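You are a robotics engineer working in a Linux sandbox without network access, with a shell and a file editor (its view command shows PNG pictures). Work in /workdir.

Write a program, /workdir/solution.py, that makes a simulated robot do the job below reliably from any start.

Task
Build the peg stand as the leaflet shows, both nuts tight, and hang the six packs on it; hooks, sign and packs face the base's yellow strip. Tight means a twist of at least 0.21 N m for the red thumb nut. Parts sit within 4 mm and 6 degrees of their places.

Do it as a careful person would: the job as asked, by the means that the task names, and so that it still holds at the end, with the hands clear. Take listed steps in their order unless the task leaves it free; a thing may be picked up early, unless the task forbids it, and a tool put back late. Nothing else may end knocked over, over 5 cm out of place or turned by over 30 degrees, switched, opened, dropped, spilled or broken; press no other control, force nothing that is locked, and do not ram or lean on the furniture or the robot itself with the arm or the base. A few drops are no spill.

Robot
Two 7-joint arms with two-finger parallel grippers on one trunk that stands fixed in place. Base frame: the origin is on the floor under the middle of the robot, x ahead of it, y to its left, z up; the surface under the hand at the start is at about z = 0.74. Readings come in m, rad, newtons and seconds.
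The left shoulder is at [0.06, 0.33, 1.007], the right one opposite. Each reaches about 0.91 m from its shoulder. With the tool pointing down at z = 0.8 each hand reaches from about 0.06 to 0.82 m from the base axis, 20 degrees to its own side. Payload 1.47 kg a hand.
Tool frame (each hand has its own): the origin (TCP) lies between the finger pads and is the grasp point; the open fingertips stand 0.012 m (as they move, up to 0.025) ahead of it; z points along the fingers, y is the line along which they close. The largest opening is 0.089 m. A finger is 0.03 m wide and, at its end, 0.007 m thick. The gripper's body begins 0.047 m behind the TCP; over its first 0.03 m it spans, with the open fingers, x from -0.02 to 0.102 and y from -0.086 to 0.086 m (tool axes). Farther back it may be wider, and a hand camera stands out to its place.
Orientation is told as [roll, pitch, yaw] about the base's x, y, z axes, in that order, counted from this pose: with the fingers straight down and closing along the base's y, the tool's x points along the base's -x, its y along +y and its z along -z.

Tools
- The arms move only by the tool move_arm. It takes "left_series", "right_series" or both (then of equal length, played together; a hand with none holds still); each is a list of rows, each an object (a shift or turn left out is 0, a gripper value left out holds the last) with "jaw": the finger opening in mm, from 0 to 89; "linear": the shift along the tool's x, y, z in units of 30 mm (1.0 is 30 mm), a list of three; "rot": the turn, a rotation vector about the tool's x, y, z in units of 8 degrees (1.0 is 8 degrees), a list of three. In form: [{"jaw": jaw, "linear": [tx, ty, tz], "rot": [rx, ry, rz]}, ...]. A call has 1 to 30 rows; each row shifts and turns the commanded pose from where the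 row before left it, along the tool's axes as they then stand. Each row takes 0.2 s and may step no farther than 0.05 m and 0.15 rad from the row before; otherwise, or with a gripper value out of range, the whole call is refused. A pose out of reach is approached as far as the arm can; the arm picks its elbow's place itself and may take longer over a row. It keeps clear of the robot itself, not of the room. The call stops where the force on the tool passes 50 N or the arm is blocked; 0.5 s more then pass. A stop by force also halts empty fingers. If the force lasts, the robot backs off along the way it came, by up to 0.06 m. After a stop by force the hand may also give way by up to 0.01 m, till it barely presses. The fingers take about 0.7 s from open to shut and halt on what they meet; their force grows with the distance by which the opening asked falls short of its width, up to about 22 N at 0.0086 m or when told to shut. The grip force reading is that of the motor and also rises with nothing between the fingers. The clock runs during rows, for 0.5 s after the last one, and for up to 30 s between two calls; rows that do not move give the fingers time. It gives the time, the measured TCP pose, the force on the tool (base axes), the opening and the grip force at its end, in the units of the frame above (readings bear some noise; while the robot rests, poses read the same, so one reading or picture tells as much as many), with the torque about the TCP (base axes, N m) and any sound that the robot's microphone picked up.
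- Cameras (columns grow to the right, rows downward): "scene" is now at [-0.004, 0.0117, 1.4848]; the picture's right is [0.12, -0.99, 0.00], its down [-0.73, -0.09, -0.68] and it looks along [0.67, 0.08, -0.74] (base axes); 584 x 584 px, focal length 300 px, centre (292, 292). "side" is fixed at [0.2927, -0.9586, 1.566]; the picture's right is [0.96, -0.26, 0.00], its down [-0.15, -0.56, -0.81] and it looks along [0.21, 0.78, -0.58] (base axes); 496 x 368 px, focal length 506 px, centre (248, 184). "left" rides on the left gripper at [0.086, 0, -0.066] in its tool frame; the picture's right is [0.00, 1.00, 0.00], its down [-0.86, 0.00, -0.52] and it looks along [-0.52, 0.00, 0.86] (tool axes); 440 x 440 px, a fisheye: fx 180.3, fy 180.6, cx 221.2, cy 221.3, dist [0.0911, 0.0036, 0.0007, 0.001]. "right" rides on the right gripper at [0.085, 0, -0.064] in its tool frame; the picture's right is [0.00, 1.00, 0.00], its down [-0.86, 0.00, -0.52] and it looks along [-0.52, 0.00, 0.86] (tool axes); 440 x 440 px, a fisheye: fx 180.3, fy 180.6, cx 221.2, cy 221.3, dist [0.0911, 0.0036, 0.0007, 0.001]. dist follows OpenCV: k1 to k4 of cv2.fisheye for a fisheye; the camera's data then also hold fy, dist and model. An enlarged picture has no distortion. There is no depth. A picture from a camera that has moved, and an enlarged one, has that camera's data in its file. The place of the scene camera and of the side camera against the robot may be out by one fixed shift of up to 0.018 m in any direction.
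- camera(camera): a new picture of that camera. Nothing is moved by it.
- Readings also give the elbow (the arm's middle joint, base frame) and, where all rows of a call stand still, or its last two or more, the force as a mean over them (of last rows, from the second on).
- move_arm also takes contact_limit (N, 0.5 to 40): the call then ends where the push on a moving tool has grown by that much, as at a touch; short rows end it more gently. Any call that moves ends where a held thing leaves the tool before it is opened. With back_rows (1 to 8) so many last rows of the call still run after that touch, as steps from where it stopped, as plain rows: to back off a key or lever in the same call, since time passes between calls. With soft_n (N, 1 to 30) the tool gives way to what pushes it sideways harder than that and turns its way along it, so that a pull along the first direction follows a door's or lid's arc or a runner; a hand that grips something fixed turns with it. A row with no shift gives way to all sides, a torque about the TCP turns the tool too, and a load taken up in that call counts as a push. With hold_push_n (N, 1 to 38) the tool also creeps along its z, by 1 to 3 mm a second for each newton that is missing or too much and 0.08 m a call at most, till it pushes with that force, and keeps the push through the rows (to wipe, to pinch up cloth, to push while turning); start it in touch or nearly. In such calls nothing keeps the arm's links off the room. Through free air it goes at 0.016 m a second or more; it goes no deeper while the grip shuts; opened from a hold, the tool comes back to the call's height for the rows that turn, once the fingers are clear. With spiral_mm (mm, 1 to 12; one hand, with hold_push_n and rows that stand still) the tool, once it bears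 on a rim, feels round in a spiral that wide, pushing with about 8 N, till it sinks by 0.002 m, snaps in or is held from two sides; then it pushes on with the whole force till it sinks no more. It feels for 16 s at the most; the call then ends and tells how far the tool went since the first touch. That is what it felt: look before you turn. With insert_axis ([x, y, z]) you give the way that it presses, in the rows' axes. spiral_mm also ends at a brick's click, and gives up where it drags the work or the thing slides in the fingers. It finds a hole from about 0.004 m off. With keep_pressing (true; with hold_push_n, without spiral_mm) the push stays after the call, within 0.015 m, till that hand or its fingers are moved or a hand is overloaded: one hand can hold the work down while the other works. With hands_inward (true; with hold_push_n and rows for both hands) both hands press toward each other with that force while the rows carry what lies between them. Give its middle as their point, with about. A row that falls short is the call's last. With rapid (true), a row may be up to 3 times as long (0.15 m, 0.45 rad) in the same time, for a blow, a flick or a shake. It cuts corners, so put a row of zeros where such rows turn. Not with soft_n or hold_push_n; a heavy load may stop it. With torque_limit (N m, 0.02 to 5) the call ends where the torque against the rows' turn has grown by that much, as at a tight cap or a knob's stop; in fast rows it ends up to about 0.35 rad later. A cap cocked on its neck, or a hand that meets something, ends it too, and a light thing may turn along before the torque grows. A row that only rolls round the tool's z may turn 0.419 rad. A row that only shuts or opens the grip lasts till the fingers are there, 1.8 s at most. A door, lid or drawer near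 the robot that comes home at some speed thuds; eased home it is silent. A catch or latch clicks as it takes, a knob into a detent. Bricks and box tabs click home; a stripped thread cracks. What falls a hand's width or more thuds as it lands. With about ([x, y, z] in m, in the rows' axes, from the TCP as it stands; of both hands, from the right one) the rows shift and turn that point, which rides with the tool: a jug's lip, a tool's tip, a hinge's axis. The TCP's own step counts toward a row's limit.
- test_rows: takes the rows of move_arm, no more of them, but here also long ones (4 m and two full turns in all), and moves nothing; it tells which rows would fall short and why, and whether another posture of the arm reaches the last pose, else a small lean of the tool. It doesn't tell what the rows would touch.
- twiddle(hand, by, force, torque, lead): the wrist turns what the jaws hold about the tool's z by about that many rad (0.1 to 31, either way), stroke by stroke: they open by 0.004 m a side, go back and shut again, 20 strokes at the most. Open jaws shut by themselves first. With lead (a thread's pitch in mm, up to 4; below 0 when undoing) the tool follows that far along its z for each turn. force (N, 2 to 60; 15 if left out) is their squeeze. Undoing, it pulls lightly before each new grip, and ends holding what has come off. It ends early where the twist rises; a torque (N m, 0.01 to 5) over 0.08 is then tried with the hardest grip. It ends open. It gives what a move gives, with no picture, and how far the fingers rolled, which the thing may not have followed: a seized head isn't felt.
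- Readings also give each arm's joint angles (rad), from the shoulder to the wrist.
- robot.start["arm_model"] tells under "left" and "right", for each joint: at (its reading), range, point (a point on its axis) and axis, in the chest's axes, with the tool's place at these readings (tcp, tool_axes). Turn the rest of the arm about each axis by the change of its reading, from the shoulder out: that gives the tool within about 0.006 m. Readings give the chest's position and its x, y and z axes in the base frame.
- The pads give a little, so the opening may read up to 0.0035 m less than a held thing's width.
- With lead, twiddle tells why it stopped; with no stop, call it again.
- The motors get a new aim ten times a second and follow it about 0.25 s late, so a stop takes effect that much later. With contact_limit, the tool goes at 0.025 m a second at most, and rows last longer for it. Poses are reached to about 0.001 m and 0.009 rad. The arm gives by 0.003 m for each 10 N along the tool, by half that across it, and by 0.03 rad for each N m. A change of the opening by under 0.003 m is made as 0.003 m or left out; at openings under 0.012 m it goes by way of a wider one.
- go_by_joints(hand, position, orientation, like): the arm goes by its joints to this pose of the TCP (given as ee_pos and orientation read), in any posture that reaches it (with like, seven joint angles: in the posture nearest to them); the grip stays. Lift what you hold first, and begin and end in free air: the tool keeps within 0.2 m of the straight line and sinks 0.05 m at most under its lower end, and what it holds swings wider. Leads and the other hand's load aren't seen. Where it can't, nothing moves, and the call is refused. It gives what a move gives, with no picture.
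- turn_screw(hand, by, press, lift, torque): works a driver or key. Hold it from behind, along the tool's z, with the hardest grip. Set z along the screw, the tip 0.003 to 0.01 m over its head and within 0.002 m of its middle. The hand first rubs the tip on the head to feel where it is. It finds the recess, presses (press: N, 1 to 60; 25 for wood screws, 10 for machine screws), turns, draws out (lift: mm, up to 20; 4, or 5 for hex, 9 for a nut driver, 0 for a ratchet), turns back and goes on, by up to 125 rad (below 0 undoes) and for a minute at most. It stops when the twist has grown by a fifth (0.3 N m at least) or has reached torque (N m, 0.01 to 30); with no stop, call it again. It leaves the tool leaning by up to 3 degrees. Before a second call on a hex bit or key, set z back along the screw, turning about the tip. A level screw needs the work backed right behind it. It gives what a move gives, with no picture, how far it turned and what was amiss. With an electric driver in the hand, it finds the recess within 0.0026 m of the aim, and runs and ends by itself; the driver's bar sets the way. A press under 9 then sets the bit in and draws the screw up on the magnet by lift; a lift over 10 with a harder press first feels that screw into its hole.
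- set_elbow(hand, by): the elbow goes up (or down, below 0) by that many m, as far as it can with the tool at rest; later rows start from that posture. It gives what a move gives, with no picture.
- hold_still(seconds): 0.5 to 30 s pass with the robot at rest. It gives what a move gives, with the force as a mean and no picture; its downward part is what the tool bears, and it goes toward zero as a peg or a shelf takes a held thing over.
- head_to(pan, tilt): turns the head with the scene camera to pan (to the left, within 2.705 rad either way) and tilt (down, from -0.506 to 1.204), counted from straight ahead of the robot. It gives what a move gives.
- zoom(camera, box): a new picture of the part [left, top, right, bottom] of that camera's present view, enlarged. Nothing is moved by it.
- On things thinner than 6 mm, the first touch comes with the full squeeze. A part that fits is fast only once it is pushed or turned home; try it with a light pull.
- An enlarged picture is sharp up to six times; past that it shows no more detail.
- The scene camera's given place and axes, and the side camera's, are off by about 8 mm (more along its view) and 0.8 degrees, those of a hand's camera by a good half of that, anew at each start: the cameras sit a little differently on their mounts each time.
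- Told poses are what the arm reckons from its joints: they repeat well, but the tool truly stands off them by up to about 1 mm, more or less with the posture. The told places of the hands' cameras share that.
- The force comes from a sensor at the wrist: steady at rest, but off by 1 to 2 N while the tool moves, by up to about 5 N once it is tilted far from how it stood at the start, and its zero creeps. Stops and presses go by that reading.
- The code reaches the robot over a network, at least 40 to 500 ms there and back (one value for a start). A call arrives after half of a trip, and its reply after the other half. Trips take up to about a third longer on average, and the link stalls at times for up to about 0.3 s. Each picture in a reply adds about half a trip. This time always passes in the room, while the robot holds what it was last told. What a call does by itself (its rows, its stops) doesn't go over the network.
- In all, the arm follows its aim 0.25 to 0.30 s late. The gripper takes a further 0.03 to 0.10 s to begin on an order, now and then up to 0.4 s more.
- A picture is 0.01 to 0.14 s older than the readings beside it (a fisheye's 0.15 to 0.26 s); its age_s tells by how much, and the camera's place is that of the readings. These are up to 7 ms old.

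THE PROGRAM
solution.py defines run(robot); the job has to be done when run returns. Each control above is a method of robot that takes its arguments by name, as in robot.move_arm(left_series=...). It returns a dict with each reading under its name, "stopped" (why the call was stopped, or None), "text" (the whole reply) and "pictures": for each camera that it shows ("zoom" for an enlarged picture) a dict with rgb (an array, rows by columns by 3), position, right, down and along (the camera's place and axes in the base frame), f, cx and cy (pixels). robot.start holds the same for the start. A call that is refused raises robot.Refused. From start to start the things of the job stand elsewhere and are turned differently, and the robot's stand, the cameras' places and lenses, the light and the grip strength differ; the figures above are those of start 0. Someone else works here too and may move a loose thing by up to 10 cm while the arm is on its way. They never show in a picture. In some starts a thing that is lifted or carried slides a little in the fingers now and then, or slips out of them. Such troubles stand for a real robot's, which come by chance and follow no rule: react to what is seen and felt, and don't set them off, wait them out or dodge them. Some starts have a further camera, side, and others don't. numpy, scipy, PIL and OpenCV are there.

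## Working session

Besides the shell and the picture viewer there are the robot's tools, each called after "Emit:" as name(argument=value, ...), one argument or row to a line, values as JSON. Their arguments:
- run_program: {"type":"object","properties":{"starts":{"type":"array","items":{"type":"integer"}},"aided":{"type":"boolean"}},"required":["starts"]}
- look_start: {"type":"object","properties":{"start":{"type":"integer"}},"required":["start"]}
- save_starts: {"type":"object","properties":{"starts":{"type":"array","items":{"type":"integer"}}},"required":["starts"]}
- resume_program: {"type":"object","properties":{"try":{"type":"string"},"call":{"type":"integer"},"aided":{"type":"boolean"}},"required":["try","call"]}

Start 0 reads:
clock: 0.0
left_ee_pos: [0.4288, 0.1738, 1.0671]
left_orientation: [0.0, 0.0, 0.0]
left_wrist_force: [0.0, 0.0, 0.0]
left_ft_torque: [0.0, 0.0, 0.0]
left_grip_width: 0.0887
left_finger_force: 0.0
left_joint angles: [0.686, -0.276, -0.244, 2.028, -0.066, 1.381, -2.679]
left_elbow: [0.044, 0.359, 1.3031]
right_ee_pos: [0.4051, -0.2235, 1.0874]
right_orientation: [0.0, 0.0, 0.002]
right_wrist_force: [0.0, 0.0, 0.0]
right_ft_torque: [0.0, 0.0, 0.0]
right_grip_width: 0.0887
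right_finger_force: 0.0
right_joint angles: [1.381, -0.628, -0.77, 2.061, -0.421, 1.564, -2.423]
right_elbow: [0.0689, -0.4761, 1.2661]
chest position: [0.0001, 0.0, 1.0071]
chest axes: [[1.0, 0.0004, 0.0], [-0.0004, 1.0, 0.0], [0.0, 0.0, 1.0]]
head pan, tilt: [0.119, 0.826]
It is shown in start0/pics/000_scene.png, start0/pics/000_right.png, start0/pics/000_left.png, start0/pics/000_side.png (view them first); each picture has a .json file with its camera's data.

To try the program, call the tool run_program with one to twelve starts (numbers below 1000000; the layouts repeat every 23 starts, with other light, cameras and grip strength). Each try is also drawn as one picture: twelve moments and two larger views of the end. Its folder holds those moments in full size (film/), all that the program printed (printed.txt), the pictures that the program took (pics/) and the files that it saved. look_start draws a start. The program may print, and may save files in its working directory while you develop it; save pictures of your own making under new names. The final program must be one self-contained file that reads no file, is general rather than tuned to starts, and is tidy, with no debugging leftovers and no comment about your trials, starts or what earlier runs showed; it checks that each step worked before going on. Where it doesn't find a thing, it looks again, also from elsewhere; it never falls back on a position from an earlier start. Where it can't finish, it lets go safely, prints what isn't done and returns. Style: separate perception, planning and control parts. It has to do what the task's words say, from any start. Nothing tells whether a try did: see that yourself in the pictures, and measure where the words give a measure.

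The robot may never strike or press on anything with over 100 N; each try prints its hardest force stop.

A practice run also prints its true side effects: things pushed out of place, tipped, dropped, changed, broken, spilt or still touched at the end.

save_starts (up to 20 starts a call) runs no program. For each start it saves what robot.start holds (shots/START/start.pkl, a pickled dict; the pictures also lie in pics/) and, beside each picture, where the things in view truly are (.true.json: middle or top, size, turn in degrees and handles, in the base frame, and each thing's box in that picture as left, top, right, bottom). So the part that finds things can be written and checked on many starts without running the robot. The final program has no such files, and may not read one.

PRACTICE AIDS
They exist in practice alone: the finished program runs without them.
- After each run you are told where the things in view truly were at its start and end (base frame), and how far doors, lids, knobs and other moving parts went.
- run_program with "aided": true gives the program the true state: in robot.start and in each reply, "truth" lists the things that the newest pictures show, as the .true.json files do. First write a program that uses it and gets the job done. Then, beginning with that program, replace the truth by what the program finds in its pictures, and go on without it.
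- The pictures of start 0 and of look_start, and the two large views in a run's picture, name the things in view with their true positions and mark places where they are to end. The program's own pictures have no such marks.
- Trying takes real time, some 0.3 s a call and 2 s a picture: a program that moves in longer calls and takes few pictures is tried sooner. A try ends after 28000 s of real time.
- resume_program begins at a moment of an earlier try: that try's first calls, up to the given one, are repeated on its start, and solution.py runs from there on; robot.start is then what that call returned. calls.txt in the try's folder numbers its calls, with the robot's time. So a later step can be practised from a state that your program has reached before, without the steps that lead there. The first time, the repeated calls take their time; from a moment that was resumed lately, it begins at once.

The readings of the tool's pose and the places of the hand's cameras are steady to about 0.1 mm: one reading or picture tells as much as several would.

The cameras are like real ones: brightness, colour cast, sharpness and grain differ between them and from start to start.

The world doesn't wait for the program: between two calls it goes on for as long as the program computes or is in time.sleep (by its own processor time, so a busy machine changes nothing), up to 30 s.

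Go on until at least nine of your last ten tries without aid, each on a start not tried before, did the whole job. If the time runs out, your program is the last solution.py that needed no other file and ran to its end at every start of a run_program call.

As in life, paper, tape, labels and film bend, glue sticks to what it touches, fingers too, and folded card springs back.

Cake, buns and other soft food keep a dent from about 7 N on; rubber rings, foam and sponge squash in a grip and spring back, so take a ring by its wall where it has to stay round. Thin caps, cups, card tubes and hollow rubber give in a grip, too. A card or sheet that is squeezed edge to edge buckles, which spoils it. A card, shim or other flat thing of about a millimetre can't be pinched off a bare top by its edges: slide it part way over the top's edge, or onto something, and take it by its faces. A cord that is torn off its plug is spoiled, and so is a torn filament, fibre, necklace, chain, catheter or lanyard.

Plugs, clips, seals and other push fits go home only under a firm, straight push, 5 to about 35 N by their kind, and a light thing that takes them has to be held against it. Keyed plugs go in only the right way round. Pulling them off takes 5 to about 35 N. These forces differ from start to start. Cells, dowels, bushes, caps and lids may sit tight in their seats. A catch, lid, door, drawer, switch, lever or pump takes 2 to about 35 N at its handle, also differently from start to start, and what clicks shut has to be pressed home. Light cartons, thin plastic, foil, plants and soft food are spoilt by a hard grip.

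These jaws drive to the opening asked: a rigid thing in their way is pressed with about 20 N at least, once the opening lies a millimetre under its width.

```bash
cd /workdir; ls -laR . | head -60; nproc; free -g; python3 -c "import cv2,scipy,numpy;print(cv2.__version__,scipy.__version__,numpy.__version__)"; python3 --version; pip list 2>/dev/null
```

```text
.:
total 16
drwxr-xr-x  4 agent agent 4096 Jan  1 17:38 .
drwxr-xr-x 22 root  root  4096 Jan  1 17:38 ..
drwxr-xr-x  2 agent agent 4096 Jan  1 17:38 pics
drwxr-xr-x  3 agent agent 4096 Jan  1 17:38 start0

./pics:
total 8
drwxr-xr-x 2 agent agent 4096 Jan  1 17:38 .
drwxr-xr-x 4 agent agent 4096 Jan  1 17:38 ..

./start0:
total 12
drwxr-xr-x 3 agent agent 4096 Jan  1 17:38 .
drwxr-xr-x 4 agent agent 4096 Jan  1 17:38 ..
drwxr-xr-x 2 agent agent 4096 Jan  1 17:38 pics

./start0/pics:
total 1380
drwxr-xr-x 2 agent agent   4096 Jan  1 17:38 .
drwxr-xr-x 3 agent agent   4096 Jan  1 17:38 ..
-rw-r--r-- 1 agent agent    268 Jan  1  1970 000_left.json
-rw-r--r-- 1 agent agent 276500 Jan  1  1970 000_left.png
-rw-r--r-- 1 agent agent    266 Jan  1  1970 000_right.json
-rw-r--r-- 1 agent agent 251061 Jan  1  1970 000_right.png
-rw-r--r-- 1 agent agent    198 Jan  1  1970 000_scene.json
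-rw-r--r-- 1 agent agent 544821 Jan  1  1970 000_scene.png
-rw-r--r-- 1 agent agent    197 Jan  1  1970 000_side.json
-rw-r--r-- 1 agent agent 304554 Jan  1  1970 000_side.png
2
               total        used        free      shared  buff/cache   available
Mem:               3           0           3           0           0           3
Swap:              0           0           0
4.12.0 1.16.1 2.3.5
Python 3.13.15
```

View /workdir/start0/pics/000_scene.png

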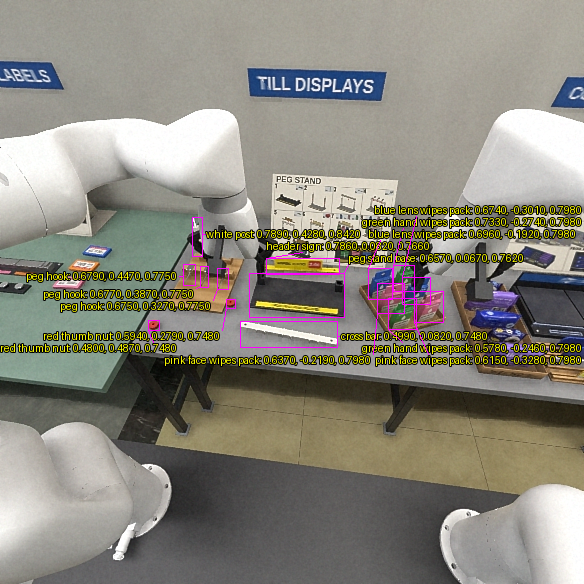

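View /workdir/start0/pics/000_right.png

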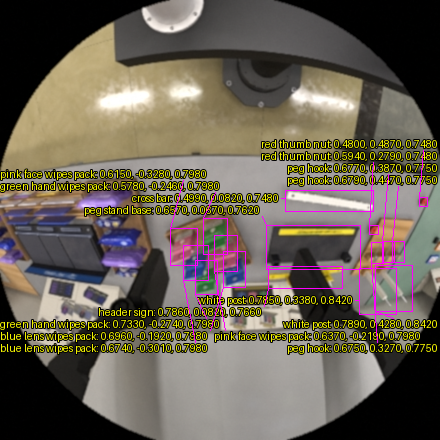

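View /workdir/start0/pics/000_left.png

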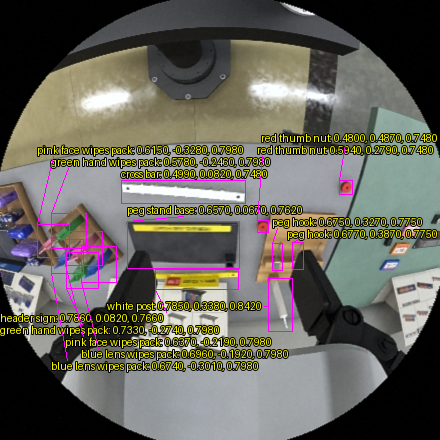

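View /workdir/start0/pics/000_side.png

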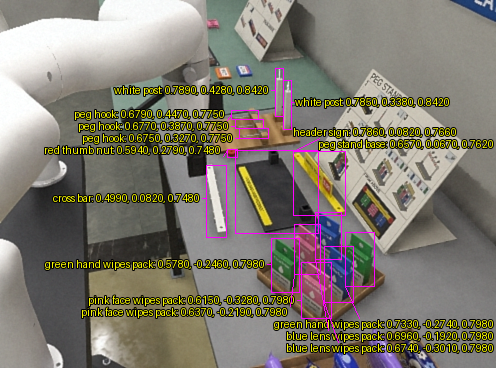

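Emit:
save_starts(
  starts=[0,1,2,3,4,5,6,7,8,9,10,11,12,13,14,15,16,17,18,19],
)

```text
shots/0: start.pkl, pics/000_scene.true.json, pics/000_right.true.json, pics/000_left.true.json, pics/000_side.true.json
shots/1: start.pkl, pics/000_scene.true.json, pics/000_right.true.json, pics/000_left.true.json, pics/000_side.true.json
shots/2: start.pkl, pics/000_scene.true.json, pics/000_right.true.json, pics/000_left.true.json, pics/000_side.true.json
shots/3: start.pkl, pics/000_scene.true.json, pics/000_right.true.json, pics/000_left.true.json, pics/000_side.true.json
shots/4: start.pkl, pics/000_scene.true.json, pics/000_right.true.json, pics/000_left.true.json, pics/000_side.true.json
shots/5: start.pkl, pics/000_scene.true.json, pics/000_right.true.json, pics/000_left.true.json, pics/000_side.true.json
shots/6: start.pkl, pics/000_scene.true.json, pics/000_right.true.json, pics/000_left.true.json, pics/000_side.true.json
shots/7: start.pkl, pics/000_scene.true.json, pics/000_right.true.json, pics/000_left.true.json, pics/000_side.true.json
shots/8: start.pkl, pics/000_scene.true.json, pics/000_right.true.json, pics/000_left.true.json, pics/000_side.true.json
shots/9: start.pkl, pics/000_scene.true.json, pics/000_right.true.json, pics/000_left.true.json, pics/000_side.true.json
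shots/10: start.pkl, pics/000_scene.true.json, pics/000_right.true.json, pics/000_left.true.json, pics/000_side.true.json
shots/11: start.pkl, pics/000_scene.true.json, pics/000_right.true.json, pics/000_left.true.json, pics/000_side.true.json
shots/12: start.pkl, pics/000_scene.true.json, pics/000_right.true.json, pics/000_left.true.json, pics/000_side.true.json
shots/13: start.pkl, pics/000_scene.true.json, pics/000_right.true.json, pics/000_left.true.json, pics/000_side.true.json
shots/14: start.pkl, pics/000_scene.true.json, pics/000_right.true.json, pics/000_left.true.json, pics/000_side.true.json
shots/15: start.pkl, pics/000_scene.true.json, pics/000_right.true.json, pics/000_left.true.json, pics/000_side.true.json
shots/16: start.pkl, pics/000_scene.true.json, pics/000_right.true.json, pics/000_left.true.json, pics/000_side.true.json
shots/17: start.pkl, pics/000_scene.true.json, pics/000_right.true.json, pics/000_left.true.json, pics/000_side.true.json
shots/18: start.pkl, pics/000_scene.true.json, pics/000_right.true.json, pics/000_left.true.json, pics/000_side.true.json
shots/19: start.pkl, pics/000_scene.true.json, pics/000_right.true.json, pics/000_left.true.json, pics/000_side.true.json
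```

Emit:
save_starts(
  starts=[20,21,22,23,24,25,46],
)

```text
shots/20: start.pkl, pics/000_scene.true.json, pics/000_right.true.json, pics/000_left.true.json, pics/000_side.true.json
shots/21: start.pkl, pics/000_scene.true.json, pics/000_right.true.json, pics/000_left.true.json, pics/000_side.true.json
shots/22: start.pkl, pics/000_scene.true.json, pics/000_right.true.json, pics/000_left.true.json, pics/000_side.true.json
shots/23: start.pkl, pics/000_scene.true.json, pics/000_right.true.json, pics/000_left.true.json, pics/000_side.true.json
shots/24: start.pkl, pics/000_scene.true.json, pics/000_right.true.json, pics/000_left.true.json, pics/000_side.true.json
shots/25: start.pkl, pics/000_scene.true.json, pics/000_right.true.json, pics/000_left.true.json, pics/000_side.true.json
shots/46: start.pkl, pics/000_scene.true.json, pics/000_right.true.json, pics/000_left.true.json, pics/000_side.true.json
```

```bash
cd /workdir; cat start0/pics/*.json; ls -R shots | head -40
```

```text
{"position": [0.342, 0.1736, 1.1335], "right": [0.0005, 1.0, 0.0004], "down": [0.8557, -0.0007, 0.5175], "along": [0.5175, 0.0002, -0.8557], "f": 180.3, "cx": 221.2, "cy": 221.3, "fy": 180.6, "dist": [0.0911, 0.0036, 0.0007, 0.001], "model": "fisheye", "age_s": 0.257}{"position": [0.3196, -0.224, 1.1515], "right": [0.0, 1.0, 0.0009], "down": [0.8557, -0.0005, 0.5175], "along": [0.5175, 0.0007, -0.8557], "f": 180.3, "cx": 221.2, "cy": 221.3, "fy": 180.6, "dist": [0.0911, 0.0036, 0.0007, 0.001], "model": "fisheye", "age_s": 0.222}{"position": [-0.004, 0.0117, 1.4848], "right": [0.1189, -0.9929, 0.0], "down": [-0.7302, -0.0875, -0.6776], "along": [0.6728, 0.0806, -0.7354], "f": 300.5, "cx": 292.0, "cy": 292.0, "age_s": 0.023}{"position": [0.2927, -0.9586, 1.566], "right": [0.9649, -0.2625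, 0.0], "down": [-0.153, -0.5623, -0.8127], "along": [0.2133, 0.7842, -0.5827], "f": 505.5, "cx": 248.0, "cy": 184.0, "age_s": 0.107}shots:
0
1
10
11
12
13
14
15
16
17
18
19
2
20
21
22
23
24
25
3
4
46
5
6
7
8
9

shots/0:
pics
start.pkl

shots/0/pics:
000_left.json
000_left.png
000_left.true.json
000_right.json
000_right.png
000_right.true.json
```

```bash
cd /workdir; cat shots/0/pics/000_scene.true.json; echo; python3 -c "
import pickle
d=pickle.load(open('shots/0/start.pkl','rb'))
for k,v in d.items():
    if k=='pictures':
        for c,p in v.items(): print(c,{a:(b.shape if hasattr(b,'shape') else b) for a,b in p.items()})
    else: print(k,repr(v))
"
```

```text
{"time_s": 0.0, "things": [{"name": "peg stand base", "centre": [0.657, 0.067, 0.762], "size": [0.3, 0.14, 0.044], "yaw": -90.0, "tilt": 0, "foot_top_z": [0.74, 0.784], "box": [249, 273, 344, 317]}, {"name": "white post", "centre": [0.789, 0.428, 0.842], "size": [0.016, 0.016, 0.181], "yaw": -92.0, "tilt": 0, "foot_top_z": [0.752, 0.933], "box": [192, 217, 202, 256]}, {"name": "white post", "centre": [0.785, 0.338, 0.842], "size": [0.016, 0.016, 0.181], "yaw": -92.0, "tilt": 0, "foot_top_z": [0.752, 0.933]}, {"name": "cross bar", "centre": [0.499, 0.082, 0.748], "size": [0.29, 0.025, 0.016], "yaw": -96.0, "tilt": 0, "foot_top_z": [0.74, 0.756], "box": [240, 321, 337, 347]}, {"name": "header sign", "centre": [0.786, 0.082, 0.766], "size": [0.29, 0.02, 0.053], "yaw": -87.0, "tilt": 0, "foot_top_z": [0.74, 0.793], "box": [266, 258, 339, 274]}, {"name": "peg hook", "centre": [0.679, 0.447, 0.775], "size": [0.02, 0.087, 0.019], "yaw": -92.0, "tilt": 1, "foot_top_z": [0.765, 0.785], "box": [183, 264, 195, 285]}, {"name": "green hand wipes pack", "centre": [0.578, -0.246, 0.798], "size": [0.056, 0.022, 0.108], "yaw":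 -64.0, "tilt": 0, "foot_top_z": [0.744, 0.852], "box": [388, 298, 416, 329]}, {"name": "green hand wipes pack", "centre": [0.733, -0.274, 0.798], "size": [0.056, 0.022, 0.108], "yaw": -69.0, "tilt": 0, "foot_top_z": [0.744, 0.852], "box": [393, 265, 414, 291]}, {"name": "peg hook", "centre": [0.677, 0.387, 0.775], "size": [0.02, 0.087, 0.019], "yaw": -92.0, "tilt": 1, "foot_top_z": [0.765, 0.785], "box": [200, 266, 208, 287]}, {"name": "pink face wipes pack", "centre": [0.615, -0.328, 0.798], "size": [0.056, 0.022, 0.108], "yaw": -64.0, "tilt": 0, "foot_top_z": [0.744, 0.852], "box": [414, 291, 443, 322]}, {"name": "pink face wipes pack", "centre": [0.637, -0.219, 0.798], "size": [0.056, 0.022, 0.108], "yaw": -69.0, "tilt": 0, "foot_top_z": [0.744, 0.852], "box": [377, 283, 404, 313]}, {"name": "peg hook", "centre": [0.675, 0.327, 0.775], "size": [0.02, 0.087, 0.019], "yaw": -92.0, "tilt": 1, "foot_top_z": [0.765, 0.785], "box": [217, 268, 228, 289]}, {"name": "blue lens wipes pack", "centre": [0.696, -0.192, 0.798], "size": [0.056, 0.022, 0.108], "yaw": -64.0, "tilt": 0, "foot_top_z": [0.744, 0.852], "box": [368, 268, 392, 299]}, {"name": "blue lens wipes pack", "centre": [0.674, -0.301, 0.798], "size": [0.056, 0.022, 0.108], "yaw": -69.0, "tilt": 0, "foot_top_z": [0.744, 0.852], "box": [402, 277, 430, 304]}, {"name": "red thumb nut", "centre": [0.594, 0.279, 0.748], "size": [0.028, 0.028, 0.016], "yaw": -105.0, "tilt": 0, "foot_top_z": [0.74, 0.756], "box": [226, 299, 235, 308]}, {"name": "red thumb nut", "centre": [0.48, 0.487, 0.748], "size": [0.028, 0.028, 0.016], "yaw": 41.0, "tilt": 0, "foot_top_z": [0.74, 0.756], "box": [148, 320, 159, 330]}]}
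stopped None
text 'clock: 0.0\nleft_ee_pos: [0.4288, 0.1738, 1.0671]\nleft_orientation: [0.0, 0.0, 0.0]\nleft_wrist_force: [0.0, 0.0, 0.0]\nleft_ft_torque: [0.0, 0.0, 0.0]\nleft_grip_width: 0.0887\nleft_finger_force: 0.0\nleft_joint angles: [0.686, -0.276, -0.244, 2.028, -0.066, 1.381, -2.679]\nleft_elbow: [0.044, 0.359, 1.3031]\nright_ee_pos: [0.4051, -0.2235, 1.0874]\nright_orientation: [0.0, 0.0, 0.002]\nright_wrist_force: [0.0, 0.0, 0.0]\nright_ft_torque: [0.0, 0.0, 0.0]\nright_grip_width: 0.0887\nright_finger_force: 0.0\nright_joint angles: [1.381, -0.628, -0.77, 2.061, -0.421, 1.564, -2.423]\nright_elbow: [0.0689, -0.4761, 1.2661]\nchest position: [0.0001, 0.0, 1.0071]\nchest axes: [[1.0, 0.0004, 0.0], [-0.0004, 1.0, 0.0], [0.0, 0.0, 1.0]]\nhead pan, tilt: [0.119, 0.826]'
clock 0.0
left_ee_pos [0.4288, 0.1738, 1.0671]
left_orientation [0.0, 0.0, 0.0]
left_wrist_force [0.0, 0.0, 0.0]
left_ft_torque [0.0, 0.0, 0.0]
left_grip_width 0.0887
left_finger_force 0.0
left_joint angles [0.686, -0.276, -0.244, 2.028, -0.066, 1.381, -2.679]
left_elbow [0.044, 0.359, 1.3031]
right_ee_pos [0.4051, -0.2235, 1.0874]
right_orientation [0.0, 0.0, 0.002]
right_wrist_force [0.0, 0.0, 0.0]
right_ft_torque [0.0, 0.0, 0.0]
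right_grip_width 0.0887
right_finger_force 0.0
right_joint angles [1.381, -0.628, -0.77, 2.061, -0.421, 1.564, -2.423]
right_elbow [0.0689, -0.4761, 1.2661]
chest position [0.0001, 0.0, 1.0071]
chest axes [[1.0, 0.0004, 0.0], [-0.0004, 1.0, 0.0], [0.0, 0.0, 1.0]]
head pan, tilt [0.119, 0.826]
scene {'position': (3,), 'right': (3,), 'down': (3,), 'along': (3,), 'f': 300.5, 'cx': 292.0, 'cy': 292.0, 'age_s': 0.023, 'rgb': (584, 584, 3)}
right {'position': (3,), 'right': (3,), 'down': (3,), 'along': (3,), 'f': 180.3, 'cx': 221.2, 'cy': 221.3, 'fy': 180.6, 'dist': (4,), 'model': 'fisheye', 'age_s': 0.222, 'rgb': (440, 440, 3)}
left {'position': (3,), 'right': (3,), 'down': (3,), 'along': (3,), 'f': 180.3, 'cx': 221.2, 'cy': 221.3, 'fy': 180.6, 'dist': (4,), 'model': 'fisheye', 'age_s': 0.257, 'rgb': (440, 440, 3)}
side {'position': (3,), 'right': (3,), 'down': (3,), 'along': (3,), 'f': 505.5, 'cx': 248.0, 'cy': 184.0, 'age_s': 0.107, 'rgb': (368, 496, 3)}
arm_model {'left': {'at': [0.68522, -0.27506, -0.24504, 2.02842, -0.06685, 1.38056, -2.67995], 'range': [[-3.05433, 3.05433], [-2.02458, 2.05949], [-3.05433, 3.05433], [-0.05236, 3.15905], [-3.05433, 3.05433], [-1.65806, 3.10669], [-3.05433, 3.05433]], 'point': [[0.06, 0.33, 0.0], [0.06, 0.33, 0.0], [-0.0016, 0.3803, 0.282], [0.0444, 0.3592, 0.2958], [0.3609, 0.2075, 0.3071], [0.3609, 0.2075, 0.3071], [0.429, 0.1736, 0.2101]], 'axis': [[0.0, 0.0, -1.0], [0.6328, 0.7743, 0.0], [0.2103, -0.1718, -0.9624], [0.4331, 0.8989, -0.0659], [-0.8792, 0.4374, 0.1889], [0.4454, 0.8953, -0.0002], [0.0, 0.0003, 1.0]], 'slides': [False, False, False, False, False, False, False], 'tcp': [0.429, 0.1736, 0.0603], 'tool_axes': [[-1.0, 0.0, 0.0], [0.0, 1.0, -0.0003], [0.0, -0.0003, -1.0]]}, 'right': {'at': [1.38056, -0.62884, -0.76899, 2.06088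, -0.42132, 1.56294, -2.42217], 'range': [[-3.05433, 3.05433], [-2.02458, 2.05949], [-3.05433, 3.05433], [-0.05236, 3.15905], [-3.05433, 3.05433], [-1.65806, 3.10669], [-3.05433, 3.05433]], 'point': [[0.06, -0.33, 0.0], [0.06, -0.33, 0.0], [0.0274, -0.4992, 0.237], [0.069, -0.4762, 0.2592], [0.3479, -0.2738, 0.3272], [0.3479, -0.2738, 0.3272], [0.405, -0.2237, 0.2302]], 'axis': [[0.0, 0.0, 1.0], [-0.982, 0.1891, 0.0], [-0.1112, -0.5775, 0.8087], [-0.5993, 0.6882, 0.409], [0.7518, 0.6593, -0.0078], [-0.6593, 0.7519, 0.0002], [-0.0001, 0.0002, -1.0]], 'slides': [False, False, False, False, False, False, False], 'tcp': [0.405, -0.2237, 0.0804], 'tool_axes': [[-1.0, -0.0005, 0.0001], [-0.0005, 1.0, 0.0002], [-0.0001, 0.0002, -1.0]]}}
```

View /workdir/shots/0/pics/000_scene.png

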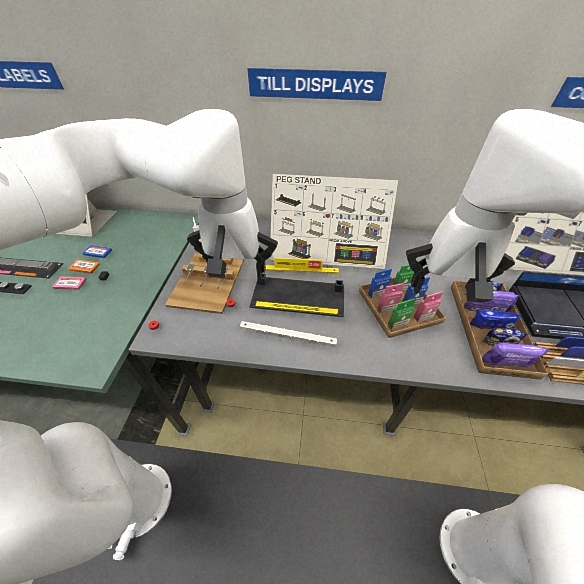

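```bash
cd /workdir; cat > solution.py <<'E'
import cv2
def run(robot):
    def z(cam, box, name):
        r = robot.zoom(camera=cam, box=box)
        p = r['pictures']['zoom']
        print(name, {k:(v.shape if k=='rgb' else v) for k,v in p.items()})
        cv2.imwrite(name+'.png', p['rgb'][..., ::-1])
    z('scene',[268,165,402,275],'leaf')
    z('scene',[268,170,338,240],'leaf1')
    z('scene',[330,170,400,240],'leaf2')
    z('scene',[268,205,338,275],'leaf3')
    z('scene',[325,205,395,275],'leaf4')
    z('scene',[235,250,350,355],'base')
    z('scene',[355,250,450,345],'packs')
    z('side',[200,60,330,190],'s1')
    z('side',[200,130,350,250],'s2')
    z('side',[250,200,390,330],'s3')
    z('left',[250,200,330,340],'l1')
    z('left',[110,170,260,300],'l2')
E
python3 - <<'E'
import json,glob,pickle
for s in list(range(26))+[46]:
    d=pickle.load(open(f'/workdir/shots/{s}/start.pkl','rb'))
    T={}
    for f in glob.glob(f'/workdir/shots/{s}/pics/*.true.json'):
        for t in json.load(open(f))['things']:
            T[(t['name'],tuple(t['centre']))]=t
    print('==',s,list(d['pictures']),d['left_ee_pos'],d['right_ee_pos'],d['head pan, tilt'],d['chest position'], len(T))
    print('  '+' | '.join(f"{k[0].split()[0] if 'pack' in k[0] else k[0].split()[-1]} {k[1][0]:.3f},{k[1][1]:.3f},{k[1][2]:.3f},{t['yaw']:.0f}" for k,t in sorted(T.items())))
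E
```

```text
== 0 ['scene', 'right', 'left', 'side'] [0.4288, 0.1738, 1.0671] [0.4051, -0.2235, 1.0874] [0.119, 0.826] [0.0001, 0.0, 1.0071] 16
  blue 0.674,-0.301,0.798,-69 | blue 0.696,-0.192,0.798,-64 | bar 0.499,0.082,0.748,-96 | green 0.578,-0.246,0.798,-64 | green 0.733,-0.274,0.798,-69 | sign 0.786,0.082,0.766,-87 | hook 0.675,0.327,0.775,-92 | hook 0.677,0.387,0.775,-92 | hook 0.679,0.447,0.775,-92 | base 0.657,0.067,0.762,-90 | pink 0.615,-0.328,0.798,-64 | pink 0.637,-0.219,0.798,-69 | nut 0.480,0.487,0.748,41 | nut 0.594,0.279,0.748,-105 | post 0.785,0.338,0.842,-92 | post 0.789,0.428,0.842,-92
== 1 ['scene', 'right', 'left', 'side'] [0.4495, 0.1102, 1.0193] [0.3975, -0.2368, 1.0402] [0.058, 0.838] [0.0, 0.0, 1.0071] 16
  blue 0.590,-0.329,0.798,-86 | blue 0.644,-0.232,0.798,-81 | bar 0.479,0.026,0.748,-90 | green 0.515,-0.247,0.798,-81 | green 0.654,-0.321,0.798,-86 | sign 0.538,0.069,0.766,-90 | hook 0.604,0.302,0.775,-90 | hook 0.604,0.362,0.775,-90 | hook 0.604,0.422,0.775,-90 | base 0.679,0.015,0.762,106 | pink 0.525,-0.336,0.798,-81 | pink 0.579,-0.239,0.798,-86 | nut 0.505,0.345,0.760,96 | nut 0.525,0.446,0.760,-86 | post 0.714,0.317,0.842,-90 | post 0.714,0.407,0.842,-90
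== 2 ['scene', 'right', 'left', 'side'] [0.4539, 0.0924, 0.9797] [0.3851, -0.2569, 1.0624] [-0.042, 0.906] [-0.0, 0.0001, 1.0071] 16
  blue 0.562,-0.402,0.798,-122 | blue 0.663,-0.356,0.798,-117 | bar 0.421,-0.026,0.748,-93 | green 0.549,-0.292,0.798,-117 | green 0.618,-0.434,0.798,-122 | sign 0.370,0.000,0.766,91 | hook 0.538,0.357,0.775,-88 | hook 0.541,0.297,0.775,-88 | hook 0.543,0.237,0.775,-88 | base 0.611,0.037,0.762,-3 | pink 0.505,-0.370,0.798,-117 | pink 0.606,-0.324,0.798,-122 | nut 0.631,0.194,0.750,119 | nut 0.729,0.199,0.748,52 | post 0.649,0.346,0.842,-88 | post 0.653,0.256,0.842,-88
== 3 ['scene', 'right', 'left', 'side'] [0.455, 0.0838, 0.9819] [0.3854, -0.2559, 1.0788] [-0.028, 0.899] [-0.0, -0.0, 1.0071] 16
  blue 0.588,-0.362,0.798,-71 | blue 0.615,-0.254,0.798,-66 | bar 0.395,-0.081,0.748,89 | green 0.494,-0.302,0.798,-66 | green 0.648,-0.338,0.798,-71 | sign 0.500,0.059,0.766,-86 | hook 0.550,0.290,0.775,-96 | hook 0.557,0.350,0.775,-96 | hook 0.564,0.409,0.775,-96 | base 0.651,0.001,0.762,-101 | pink 0.527,-0.386,0.798,-66 | pink 0.554,-0.278,0.798,-71 | nut 0.678,0.228,0.754,0 | nut 0.714,0.393,0.751,-78 | post 0.662,0.293,0.842,-96 | post 0.672,0.382,0.842,-96
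== 4 ['scene', 'right', 'left', 'side'] [0.4308, 0.1692, 1.0306] [0.4074, -0.2198, 1.04] [0.059, 0.946] [-0.0, 0.0, 1.0072] 16
  blue 0.534,-0.367,0.798,-93 | blue 0.599,-0.277,0.798,-88 | bar 0.307,0.128,0.748,-93 | green 0.469,-0.277,0.798,-88 | green 0.599,-0.367,0.798,-93 | sign 0.402,-0.003,0.766,-107 | hook 0.480,0.372,0.775,-89 | hook 0.481,0.312,0.775,-89 | hook 0.482,0.252,0.775,-89 | base 0.553,0.037,0.762,-92 | pink 0.469,-0.367,0.798,-88 | pink 0.534,-0.277,0.798,-93 | nut 0.418,0.426,0.748,114 | nut 0.463,0.432,0.748,1 | post 0.590,0.360,0.842,-89 | post 0.592,0.270,0.842,-89
== 5 ['scene', 'right', 'left', 'side'] [0.4855, 0.0976, 1.055] [0.4713, -0.3436, 1.0223] [0.052, 0.939] [0.0, -0.0001, 1.007] 16
  blue 0.370,-0.330,0.798,-93 | blue 0.435,-0.240,0.798,-88 | bar 0.327,0.046,0.748,-93 | green 0.305,-0.240,0.798,-88 | green 0.435,-0.330,0.798,-93 | sign 0.401,0.006,0.766,-92 | hook 0.453,0.406,0.775,-88 | hook 0.455,0.346,0.775,-88 | hook 0.456,0.286,0.775,-88 | base 0.532,0.020,0.762,79 | pink 0.305,-0.330,0.798,-88 | pink 0.370,-0.240,0.798,-93 | nut 0.261,0.082,0.748,-126 | nut 0.642,0.414,0.748,159 | post 0.563,0.394,0.842,-88 | post 0.566,0.304,0.842,-88
== 6 ['scene', 'right', 'left', 'side'] [0.3818, 0.0869, 1.0661] [0.4795, -0.2206, 0.9925] [0.08, 0.902] [0.0001, 0.0001, 1.0069] 16
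  blue 0.642,-0.284,0.798,-64 | blue 0.656,-0.174,0.798,-59 | bar 0.428,-0.184,0.748,-87 | green 0.542,-0.237,0.798,-59 | green 0.699,-0.253,0.798,-64 | sign 0.502,0.053,0.766,-99 | hook 0.512,0.433,0.775,-79 | hook 0.524,0.374,0.775,-79 | hook 0.536,0.315,0.775,-79 | base 0.628,0.067,0.762,92 | pink 0.585,-0.316,0.798,-59 | pink 0.599,-0.205,0.798,-64 | nut 0.535,0.255,0.748,-112 | nut 0.641,0.314,0.760,96 | post 0.623,0.440,0.842,-79 | post 0.641,0.352,0.842,-79
== 7 ['scene', 'right', 'left', 'side'] [0.5026, 0.0805, 1.085] [0.436, -0.3163, 1.0049] [-0.012, 0.813] [0.0001, -0.0001, 1.0069] 16
  blue 0.527,-0.402,0.798,-108 | blue 0.613,-0.331,0.798,-103 | bar 0.407,-0.061,0.748,-83 | green 0.487,-0.298,0.798,-103 | green 0.590,-0.418,0.798,-108 | sign 0.475,-0.023,0.766,-88 | hook 0.501,0.218,0.775,-98 | hook 0.509,0.277,0.775,-98 | hook 0.518,0.336,0.775,-98 | base 0.634,-0.045,0.762,-70 | pink 0.464,-0.385,0.798,-103 | pink 0.550,-0.315,0.798,-108 | nut 0.713,0.296,0.748,47 | nut 0.738,0.152,0.748,-93 | post 0.612,0.216,0.842,-98 | post 0.625,0.305,0.842,-98
== 8 ['scene', 'right', 'left', 'side'] [0.3938, 0.5509, 1.0679] [0.3043, -0.6475, 1.0741] [-0.019, 0.859] [-0.0001, 0.0, 1.0071] 16
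  blue 0.601,-0.415,0.798,-126 | blue 0.704,-0.375,0.798,-121 | bar 0.473,-0.009,0.748,-84 | green 0.595,-0.304,0.798,-121 | green 0.655,-0.450,0.798,-126 | sign 0.539,-0.078,0.766,-88 | hook 0.669,0.308,0.775,-90 | hook 0.670,0.188,0.775,-90 | hook 0.670,0.248,0.775,-90 | base 0.710,-0.032,0.762,-88 | pink 0.546,-0.379,0.798,-121 | pink 0.650,-0.339,0.798,-126 | nut 0.719,0.387,0.748,149 | nut 0.793,0.157,0.760,-45 | post 0.780,0.204,0.842,-90 | post 0.780,0.293,0.842,-90
== 9 ['scene', 'right', 'left', 'side'] [0.3678, 0.1345, 1.0767] [0.4269, -0.1797, 1.0044] [0.134, 0.974] [-0.0001, -0.0001, 1.0069] 16
  blue 0.529,-0.268,0.798,-78 | blue 0.568,-0.164,0.798,-73 | bar 0.297,0.054,0.748,96 | green 0.442,-0.199,0.798,-73 | green 0.592,-0.251,0.798,-78 | sign 0.392,0.069,0.766,-88 | hook 0.450,0.305,0.775,-90 | hook 0.450,0.365,0.775,-90 | hook 0.450,0.425,0.775,-90 | base 0.551,0.085,0.762,-75 | pink 0.466,-0.286,0.798,-73 | pink 0.505,-0.182,0.798,-78 | nut 0.318,0.289,0.754,88 | nut 0.403,0.503,0.748,60 | post 0.560,0.320,0.842,-90 | post 0.560,0.410,0.842,-90
== 10 ['scene', 'right', 'left', 'side'] [0.4236, 0.1861, 1.0816] [0.5668, -0.31, 0.9891] [0.138, 0.962] [-0.0002, 0.0001, 1.0067] 16
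  blue 0.599,-0.298,0.798,-107 | blue 0.685,-0.227,0.798,-102 | bar 0.445,-0.018,0.748,-94 | green 0.559,-0.194,0.798,-102 | green 0.662,-0.314,0.798,-107 | sign 0.517,0.054,0.766,-96 | hook 0.610,0.326,0.775,-103 | hook 0.623,0.384,0.775,-103 | hook 0.637,0.443,0.775,-103 | base 0.696,0.053,0.762,-81 | pink 0.536,-0.282,0.798,-102 | pink 0.622,-0.211,0.798,-107 | nut 0.445,0.348,0.748,-134 | nut 0.752,0.223,0.748,-136 | post 0.721,0.316,0.842,-103 | post 0.741,0.403,0.842,-103
== 11 ['scene', 'right', 'left', 'side'] [0.4402, 0.1415, 1.0198] [0.4143, -0.2059, 1.0648] [0.119, 0.717] [0.0, 0.0001, 1.0069] 16
  blue 0.640,-0.316,0.798,-120 | blue 0.738,-0.266,0.798,-115 | bar 0.460,0.015,0.748,85 | green 0.623,-0.207,0.798,-115 | green 0.697,-0.346,0.798,-120 | sign 0.542,0.073,0.766,-90 | hook 0.567,0.292,0.775,-91 | hook 0.568,0.352,0.775,-91 | hook 0.569,0.412,0.775,-91 | base 0.701,0.036,0.762,-100 | pink 0.582,-0.287,0.798,-115 | pink 0.681,-0.236,0.798,-120 | nut 0.497,0.237,0.748,-106 | nut 0.562,0.459,0.750,168 | post 0.678,0.306,0.842,-91 | post 0.679,0.396,0.842,-91
== 12 ['scene', 'right', 'left', 'side'] [0.4301, 0.1721, 1.0391] [0.3353, -0.6211, 1.0511] [0.101, 0.876] [-0.0, -0.0001, 1.007] 16
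  blue 0.635,-0.296,0.798,-89 | blue 0.692,-0.201,0.798,-84 | bar 0.483,0.014,0.748,-98 | green 0.563,-0.211,0.798,-84 | green 0.699,-0.290,0.798,-89 | sign 0.576,0.044,0.766,86 | hook 0.585,0.414,0.775,-77 | hook 0.598,0.356,0.775,-77 | hook 0.611,0.297,0.775,-77 | base 0.719,0.044,0.762,-83 | pink 0.570,-0.301,0.798,-84 | pink 0.628,-0.206,0.798,-89 | nut 0.471,0.331,0.754,100 | nut 0.792,0.450,0.748,-34 | post 0.696,0.424,0.842,-77 | post 0.716,0.336,0.842,-77
== 13 ['scene', 'right', 'left', 'side'] [0.4019, 0.539, 1.0565] [0.5038, -0.403, 0.9964] [-0.117, 0.749] [0.0001, 0.0, 1.0069] 16
  blue 0.582,-0.371,0.798,-130 | blue 0.688,-0.337,0.798,-125 | bar 0.429,-0.085,0.748,-88 | green 0.584,-0.260,0.798,-125 | green 0.634,-0.409,0.798,-130 | sign 0.562,-0.031,0.766,-95 | hook 0.673,0.310,0.775,-89 | hook 0.674,0.190,0.775,-89 | hook 0.674,0.250,0.775,-89 | base 0.691,-0.027,0.762,86 | pink 0.530,-0.332,0.798,-125 | pink 0.636,-0.298,0.798,-130 | nut 0.460,0.232,0.748,-172 | nut 0.659,0.414,0.748,14 | post 0.783,0.296,0.842,-89 | post 0.784,0.206,0.842,-89
== 14 ['scene', 'right', 'left', 'side'] [0.3802, 0.094, 1.0608] [0.4016, -0.2302, 1.0333] [0.103, 0.953] [-0.0001, -0.0001, 1.0069] 16
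  blue 0.628,-0.313,0.798,-69 | blue 0.650,-0.204,0.798,-64 | bar 0.367,-0.008,0.748,-101 | green 0.532,-0.257,0.798,-64 | green 0.687,-0.286,0.798,-69 | sign 0.435,0.070,0.766,-90 | hook 0.443,0.284,0.775,-90 | hook 0.443,0.344,0.775,-90 | hook 0.443,0.404,0.775,-90 | base 0.548,0.042,0.762,-93 | pink 0.568,-0.340,0.798,-64 | pink 0.591,-0.231,0.798,-69 | nut 0.444,0.503,0.748,-126 | nut 0.673,0.451,0.748,42 | post 0.553,0.299,0.842,-90 | post 0.554,0.389,0.842,-90
== 15 ['scene', 'right', 'left', 'side'] [0.4425, 0.1371, 1.0358] [0.4249, -0.184, 1.0031] [0.021, 0.744] [0.0, -0.0, 1.0071] 16
  blue 0.604,-0.333,0.798,-89 | blue 0.662,-0.238,0.798,-84 | bar 0.493,-0.013,0.748,-86 | green 0.532,-0.249,0.798,-84 | green 0.669,-0.328,0.798,-89 | sign 0.577,0.009,0.766,-96 | hook 0.596,0.230,0.775,-91 | hook 0.597,0.290,0.775,-91 | hook 0.598,0.350,0.775,-91 | base 0.755,0.005,0.762,-108 | pink 0.539,-0.338,0.798,-84 | pink 0.597,-0.244,0.798,-89 | nut 0.468,0.365,0.750,-111 | nut 0.765,0.441,0.748,-148 | post 0.707,0.244,0.842,-91 | post 0.708,0.334,0.842,-91
== 16 ['scene', 'right', 'left', 'side'] [0.4491, 0.1114, 0.9812] [0.42, -0.3138, 1.016] [0.066, 0.873] [0.0001, -0.0001, 1.0072] 16
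  blue 0.571,-0.339,0.798,-90 | blue 0.631,-0.246,0.798,-85 | bar 0.303,-0.023,0.748,-88 | green 0.502,-0.252,0.798,-85 | green 0.636,-0.336,0.798,-90 | sign 0.384,0.032,0.766,-98 | hook 0.406,0.388,0.775,-89 | hook 0.407,0.328,0.775,-89 | hook 0.409,0.268,0.775,-89 | base 0.559,0.018,0.762,-107 | pink 0.506,-0.342,0.798,-85 | pink 0.566,-0.249,0.798,-90 | nut 0.302,0.319,0.760,-31 | nut 0.457,0.461,0.748,43 | post 0.516,0.376,0.842,-89 | post 0.518,0.286,0.842,-89
== 17 ['scene', 'right', 'left', 'side'] [0.3902, 0.0299, 1.0678] [0.3625, -0.2878, 1.0812] [-0.157, 0.915] [-0.0002, 0.0002, 1.0068] 16
  blue 0.506,-0.442,0.798,-84 | blue 0.556,-0.343,0.798,-79 | bar 0.413,-0.117,0.748,104 | green 0.428,-0.363,0.798,-79 | green 0.570,-0.432,0.798,-84 | sign 0.500,-0.025,0.766,-90 | hook 0.559,0.297,0.775,-87 | hook 0.561,0.237,0.775,-87 | hook 0.564,0.177,0.775,-87 | base 0.645,-0.110,0.762,-88 | pink 0.442,-0.452,0.798,-79 | pink 0.492,-0.353,0.798,-84 | nut 0.374,0.215,0.748,-70 | nut 0.553,0.122,0.748,-16 | post 0.669,0.287,0.842,-87 | post 0.674,0.197,0.842,-87
== 18 ['scene', 'right', 'left', 'side'] [0.6095, 0.246, 0.9794] [0.4172, -0.2008, 1.0528] [0.058, 0.953] [0.0, 0.0001, 1.007] 16
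  blue 0.511,-0.322,0.798,-88 | blue 0.568,-0.227,0.798,-83 | bar 0.342,0.060,0.748,87 | green 0.438,-0.238,0.798,-83 | green 0.576,-0.316,0.798,-88 | sign 0.403,0.034,0.766,-85 | hook 0.448,0.396,0.775,-89 | hook 0.449,0.336,0.775,-89 | hook 0.450,0.276,0.775,-89 | base 0.560,0.023,0.762,-82 | pink 0.446,-0.328,0.798,-83 | pink 0.503,-0.232,0.798,-88 | nut 0.605,0.277,0.748,-179 | nut 0.660,0.381,0.748,-5 | post 0.558,0.383,0.842,-89 | post 0.560,0.293,0.842,-89
== 19 ['scene', 'right', 'left', 'side'] [0.3831, 0.0793, 1.0562] [0.3924, -0.2461, 1.0687] [0.017, 0.862] [0.0001, 0.0001, 1.0069] 16
  blue 0.685,-0.309,0.798,-62 | blue 0.695,-0.199,0.798,-57 | bar 0.397,-0.038,0.748,-92 | green 0.583,-0.265,0.798,-57 | green 0.741,-0.276,0.798,-62 | sign 0.488,-0.045,0.766,86 | hook 0.553,0.282,0.775,-103 | hook 0.567,0.341,0.775,-103 | hook 0.580,0.399,0.775,-103 | base 0.649,0.040,0.762,-99 | pink 0.629,-0.342,0.798,-57 | pink 0.639,-0.232,0.798,-62 | nut 0.389,0.294,0.748,19 | nut 0.712,0.304,0.753,108 | post 0.664,0.272,0.842,-103 | post 0.684,0.360,0.842,-103
== 20 ['scene', 'right', 'left', 'side'] [0.4465, 0.1218, 0.9946] [0.4024, -0.2295, 1.0681] [-0.024, 0.887] [-0.0, 0.0, 1.0071] 16
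  blue 0.496,-0.392,0.798,-105 | blue 0.578,-0.317,0.798,-100 | bar 0.408,-0.066,0.748,-101 | green 0.450,-0.291,0.798,-100 | green 0.559,-0.405,0.798,-105 | sign 0.505,-0.058,0.766,-92 | hook 0.593,0.328,0.775,-78 | hook 0.605,0.269,0.775,-78 | hook 0.617,0.210,0.775,-78 | base 0.638,-0.045,0.762,-80 | pink 0.432,-0.379,0.798,-100 | pink 0.514,-0.304,0.798,-105 | nut 0.360,0.224,0.748,120 | nut 0.419,0.397,0.748,-65 | post 0.704,0.335,0.842,-78 | post 0.722,0.247,0.842,-78
== 21 ['scene', 'right', 'left', 'side'] [0.4427, 0.134, 0.995] [0.4869, -0.3336, 1.0148] [-0.017, 0.878] [-0.0, 0.0, 1.0069] 16
  blue 0.560,-0.364,0.798,-101 | blue 0.638,-0.284,0.798,-96 | bar 0.487,0.035,0.748,-100 | green 0.509,-0.265,0.798,-96 | green 0.625,-0.373,0.798,-101 | sign 0.417,-0.029,0.766,-92 | hook 0.630,0.267,0.775,-92 | hook 0.632,0.327,0.775,-92 | hook 0.634,0.387,0.775,-92 | base 0.626,0.025,0.762,-88 | pink 0.496,-0.354,0.798,-96 | pink 0.573,-0.274,0.798,-101 | nut 0.495,0.267,0.748,161 | nut 0.689,0.464,0.748,-8 | post 0.740,0.278,0.842,-92 | post 0.744,0.368,0.842,-92
== 22 ['scene', 'right', 'left', 'side'] [0.458, 0.0669, 0.9993] [0.4579, -0.2541, 1.0009] [-0.031, 0.946] [0.0002, -0.0001, 1.0071] 16
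  blue 0.630,-0.381,0.798,-62 | blue 0.640,-0.270,0.798,-57 | bar 0.409,-0.053,0.748,94 | green 0.528,-0.336,0.798,-57 | green 0.686,-0.347,0.798,-62 | sign 0.496,-0.037,0.766,-91 | hook 0.542,0.193,0.775,-92 | hook 0.544,0.253,0.775,-92 | hook 0.546,0.313,0.775,-92 | base 0.643,-0.030,0.762,-104 | pink 0.574,-0.414,0.798,-57 | pink 0.584,-0.303,0.798,-62 | nut 0.474,0.363,0.754,177 | nut 0.693,0.402,0.748,-135 | post 0.653,0.204,0.842,-92 | post 0.656,0.294,0.842,-92
== 23 ['scene', 'right', 'left', 'side'] [0.4417, 0.1381, 1.036] [0.349, -0.6074, 1.0834] [0.066, 0.726] [0.0001, -0.0001, 1.0071] 16
  blue 0.674,-0.301,0.798,-69 | blue 0.696,-0.192,0.798,-64 | bar 0.499,0.082,0.748,-96 | green 0.578,-0.246,0.798,-64 | green 0.733,-0.274,0.798,-69 | sign 0.786,0.082,0.766,-87 | hook 0.675,0.327,0.775,-92 | hook 0.677,0.387,0.775,-92 | hook 0.679,0.447,0.775,-92 | base 0.657,0.067,0.762,-90 | pink 0.615,-0.328,0.798,-64 | pink 0.637,-0.219,0.798,-69 | nut 0.480,0.487,0.748,41 | nut 0.594,0.279,0.748,-105 | post 0.785,0.338,0.842,-92 | post 0.789,0.428,0.842,-92
== 24 ['scene', 'right', 'left', 'side'] [0.4464, 0.1226, 1.001] [0.4219, -0.1902, 1.0508] [0.04, 0.833] [-0.0001, -0.0001, 1.0072] 16
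  blue 0.590,-0.329,0.798,-86 | blue 0.644,-0.232,0.798,-81 | bar 0.479,0.026,0.748,-90 | green 0.515,-0.247,0.798,-81 | green 0.654,-0.321,0.798,-86 | sign 0.538,0.069,0.766,-90 | hook 0.604,0.302,0.775,-90 | hook 0.604,0.362,0.775,-90 | hook 0.604,0.422,0.775,-90 | base 0.679,0.015,0.762,106 | pink 0.525,-0.336,0.798,-81 | pink 0.579,-0.239,0.798,-86 | nut 0.505,0.345,0.760,96 | nut 0.525,0.446,0.760,-86 | post 0.714,0.317,0.842,-90 | post 0.714,0.407,0.842,-90
== 25 ['scene', 'right', 'left', 'side'] [0.4547, 0.0868, 1.0262] [0.4647, -0.353, 1.0344] [-0.051, 0.927] [-0.0002, 0.0, 1.0072] 16
  blue 0.562,-0.402,0.798,-122 | blue 0.662,-0.356,0.798,-117 | bar 0.421,-0.027,0.748,-93 | green 0.549,-0.292,0.798,-117 | green 0.618,-0.434,0.798,-122 | sign 0.370,0.000,0.766,91 | hook 0.538,0.357,0.775,-88 | hook 0.541,0.297,0.775,-88 | hook 0.543,0.237,0.775,-88 | base 0.611,0.036,0.762,-3 | pink 0.505,-0.370,0.798,-117 | pink 0.606,-0.324,0.798,-122 | nut 0.631,0.194,0.750,119 | nut 0.729,0.199,0.748,52 | post 0.649,0.346,0.842,-88 | post 0.653,0.256,0.842,-88
== 46 ['scene', 'right', 'left', 'side'] [0.4169, 0.2003, 1.074] [0.3492, -0.6073, 1.0016] [0.098, 0.829] [-0.0001, 0.0002, 1.0071] 16
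  blue 0.674,-0.301,0.798,-69 | blue 0.696,-0.192,0.798,-64 | bar 0.499,0.082,0.748,-96 | green 0.578,-0.246,0.798,-64 | green 0.733,-0.274,0.798,-69 | sign 0.786,0.082,0.766,-87 | hook 0.675,0.327,0.775,-92 | hook 0.677,0.387,0.775,-92 | hook 0.679,0.447,0.775,-92 | base 0.657,0.067,0.762,-90 | pink 0.615,-0.328,0.798,-64 | pink 0.637,-0.219,0.798,-69 | nut 0.480,0.487,0.748,41 | nut 0.594,0.279,0.748,-105 | post 0.785,0.338,0.842,-92 | post 0.789,0.428,0.842,-92
```

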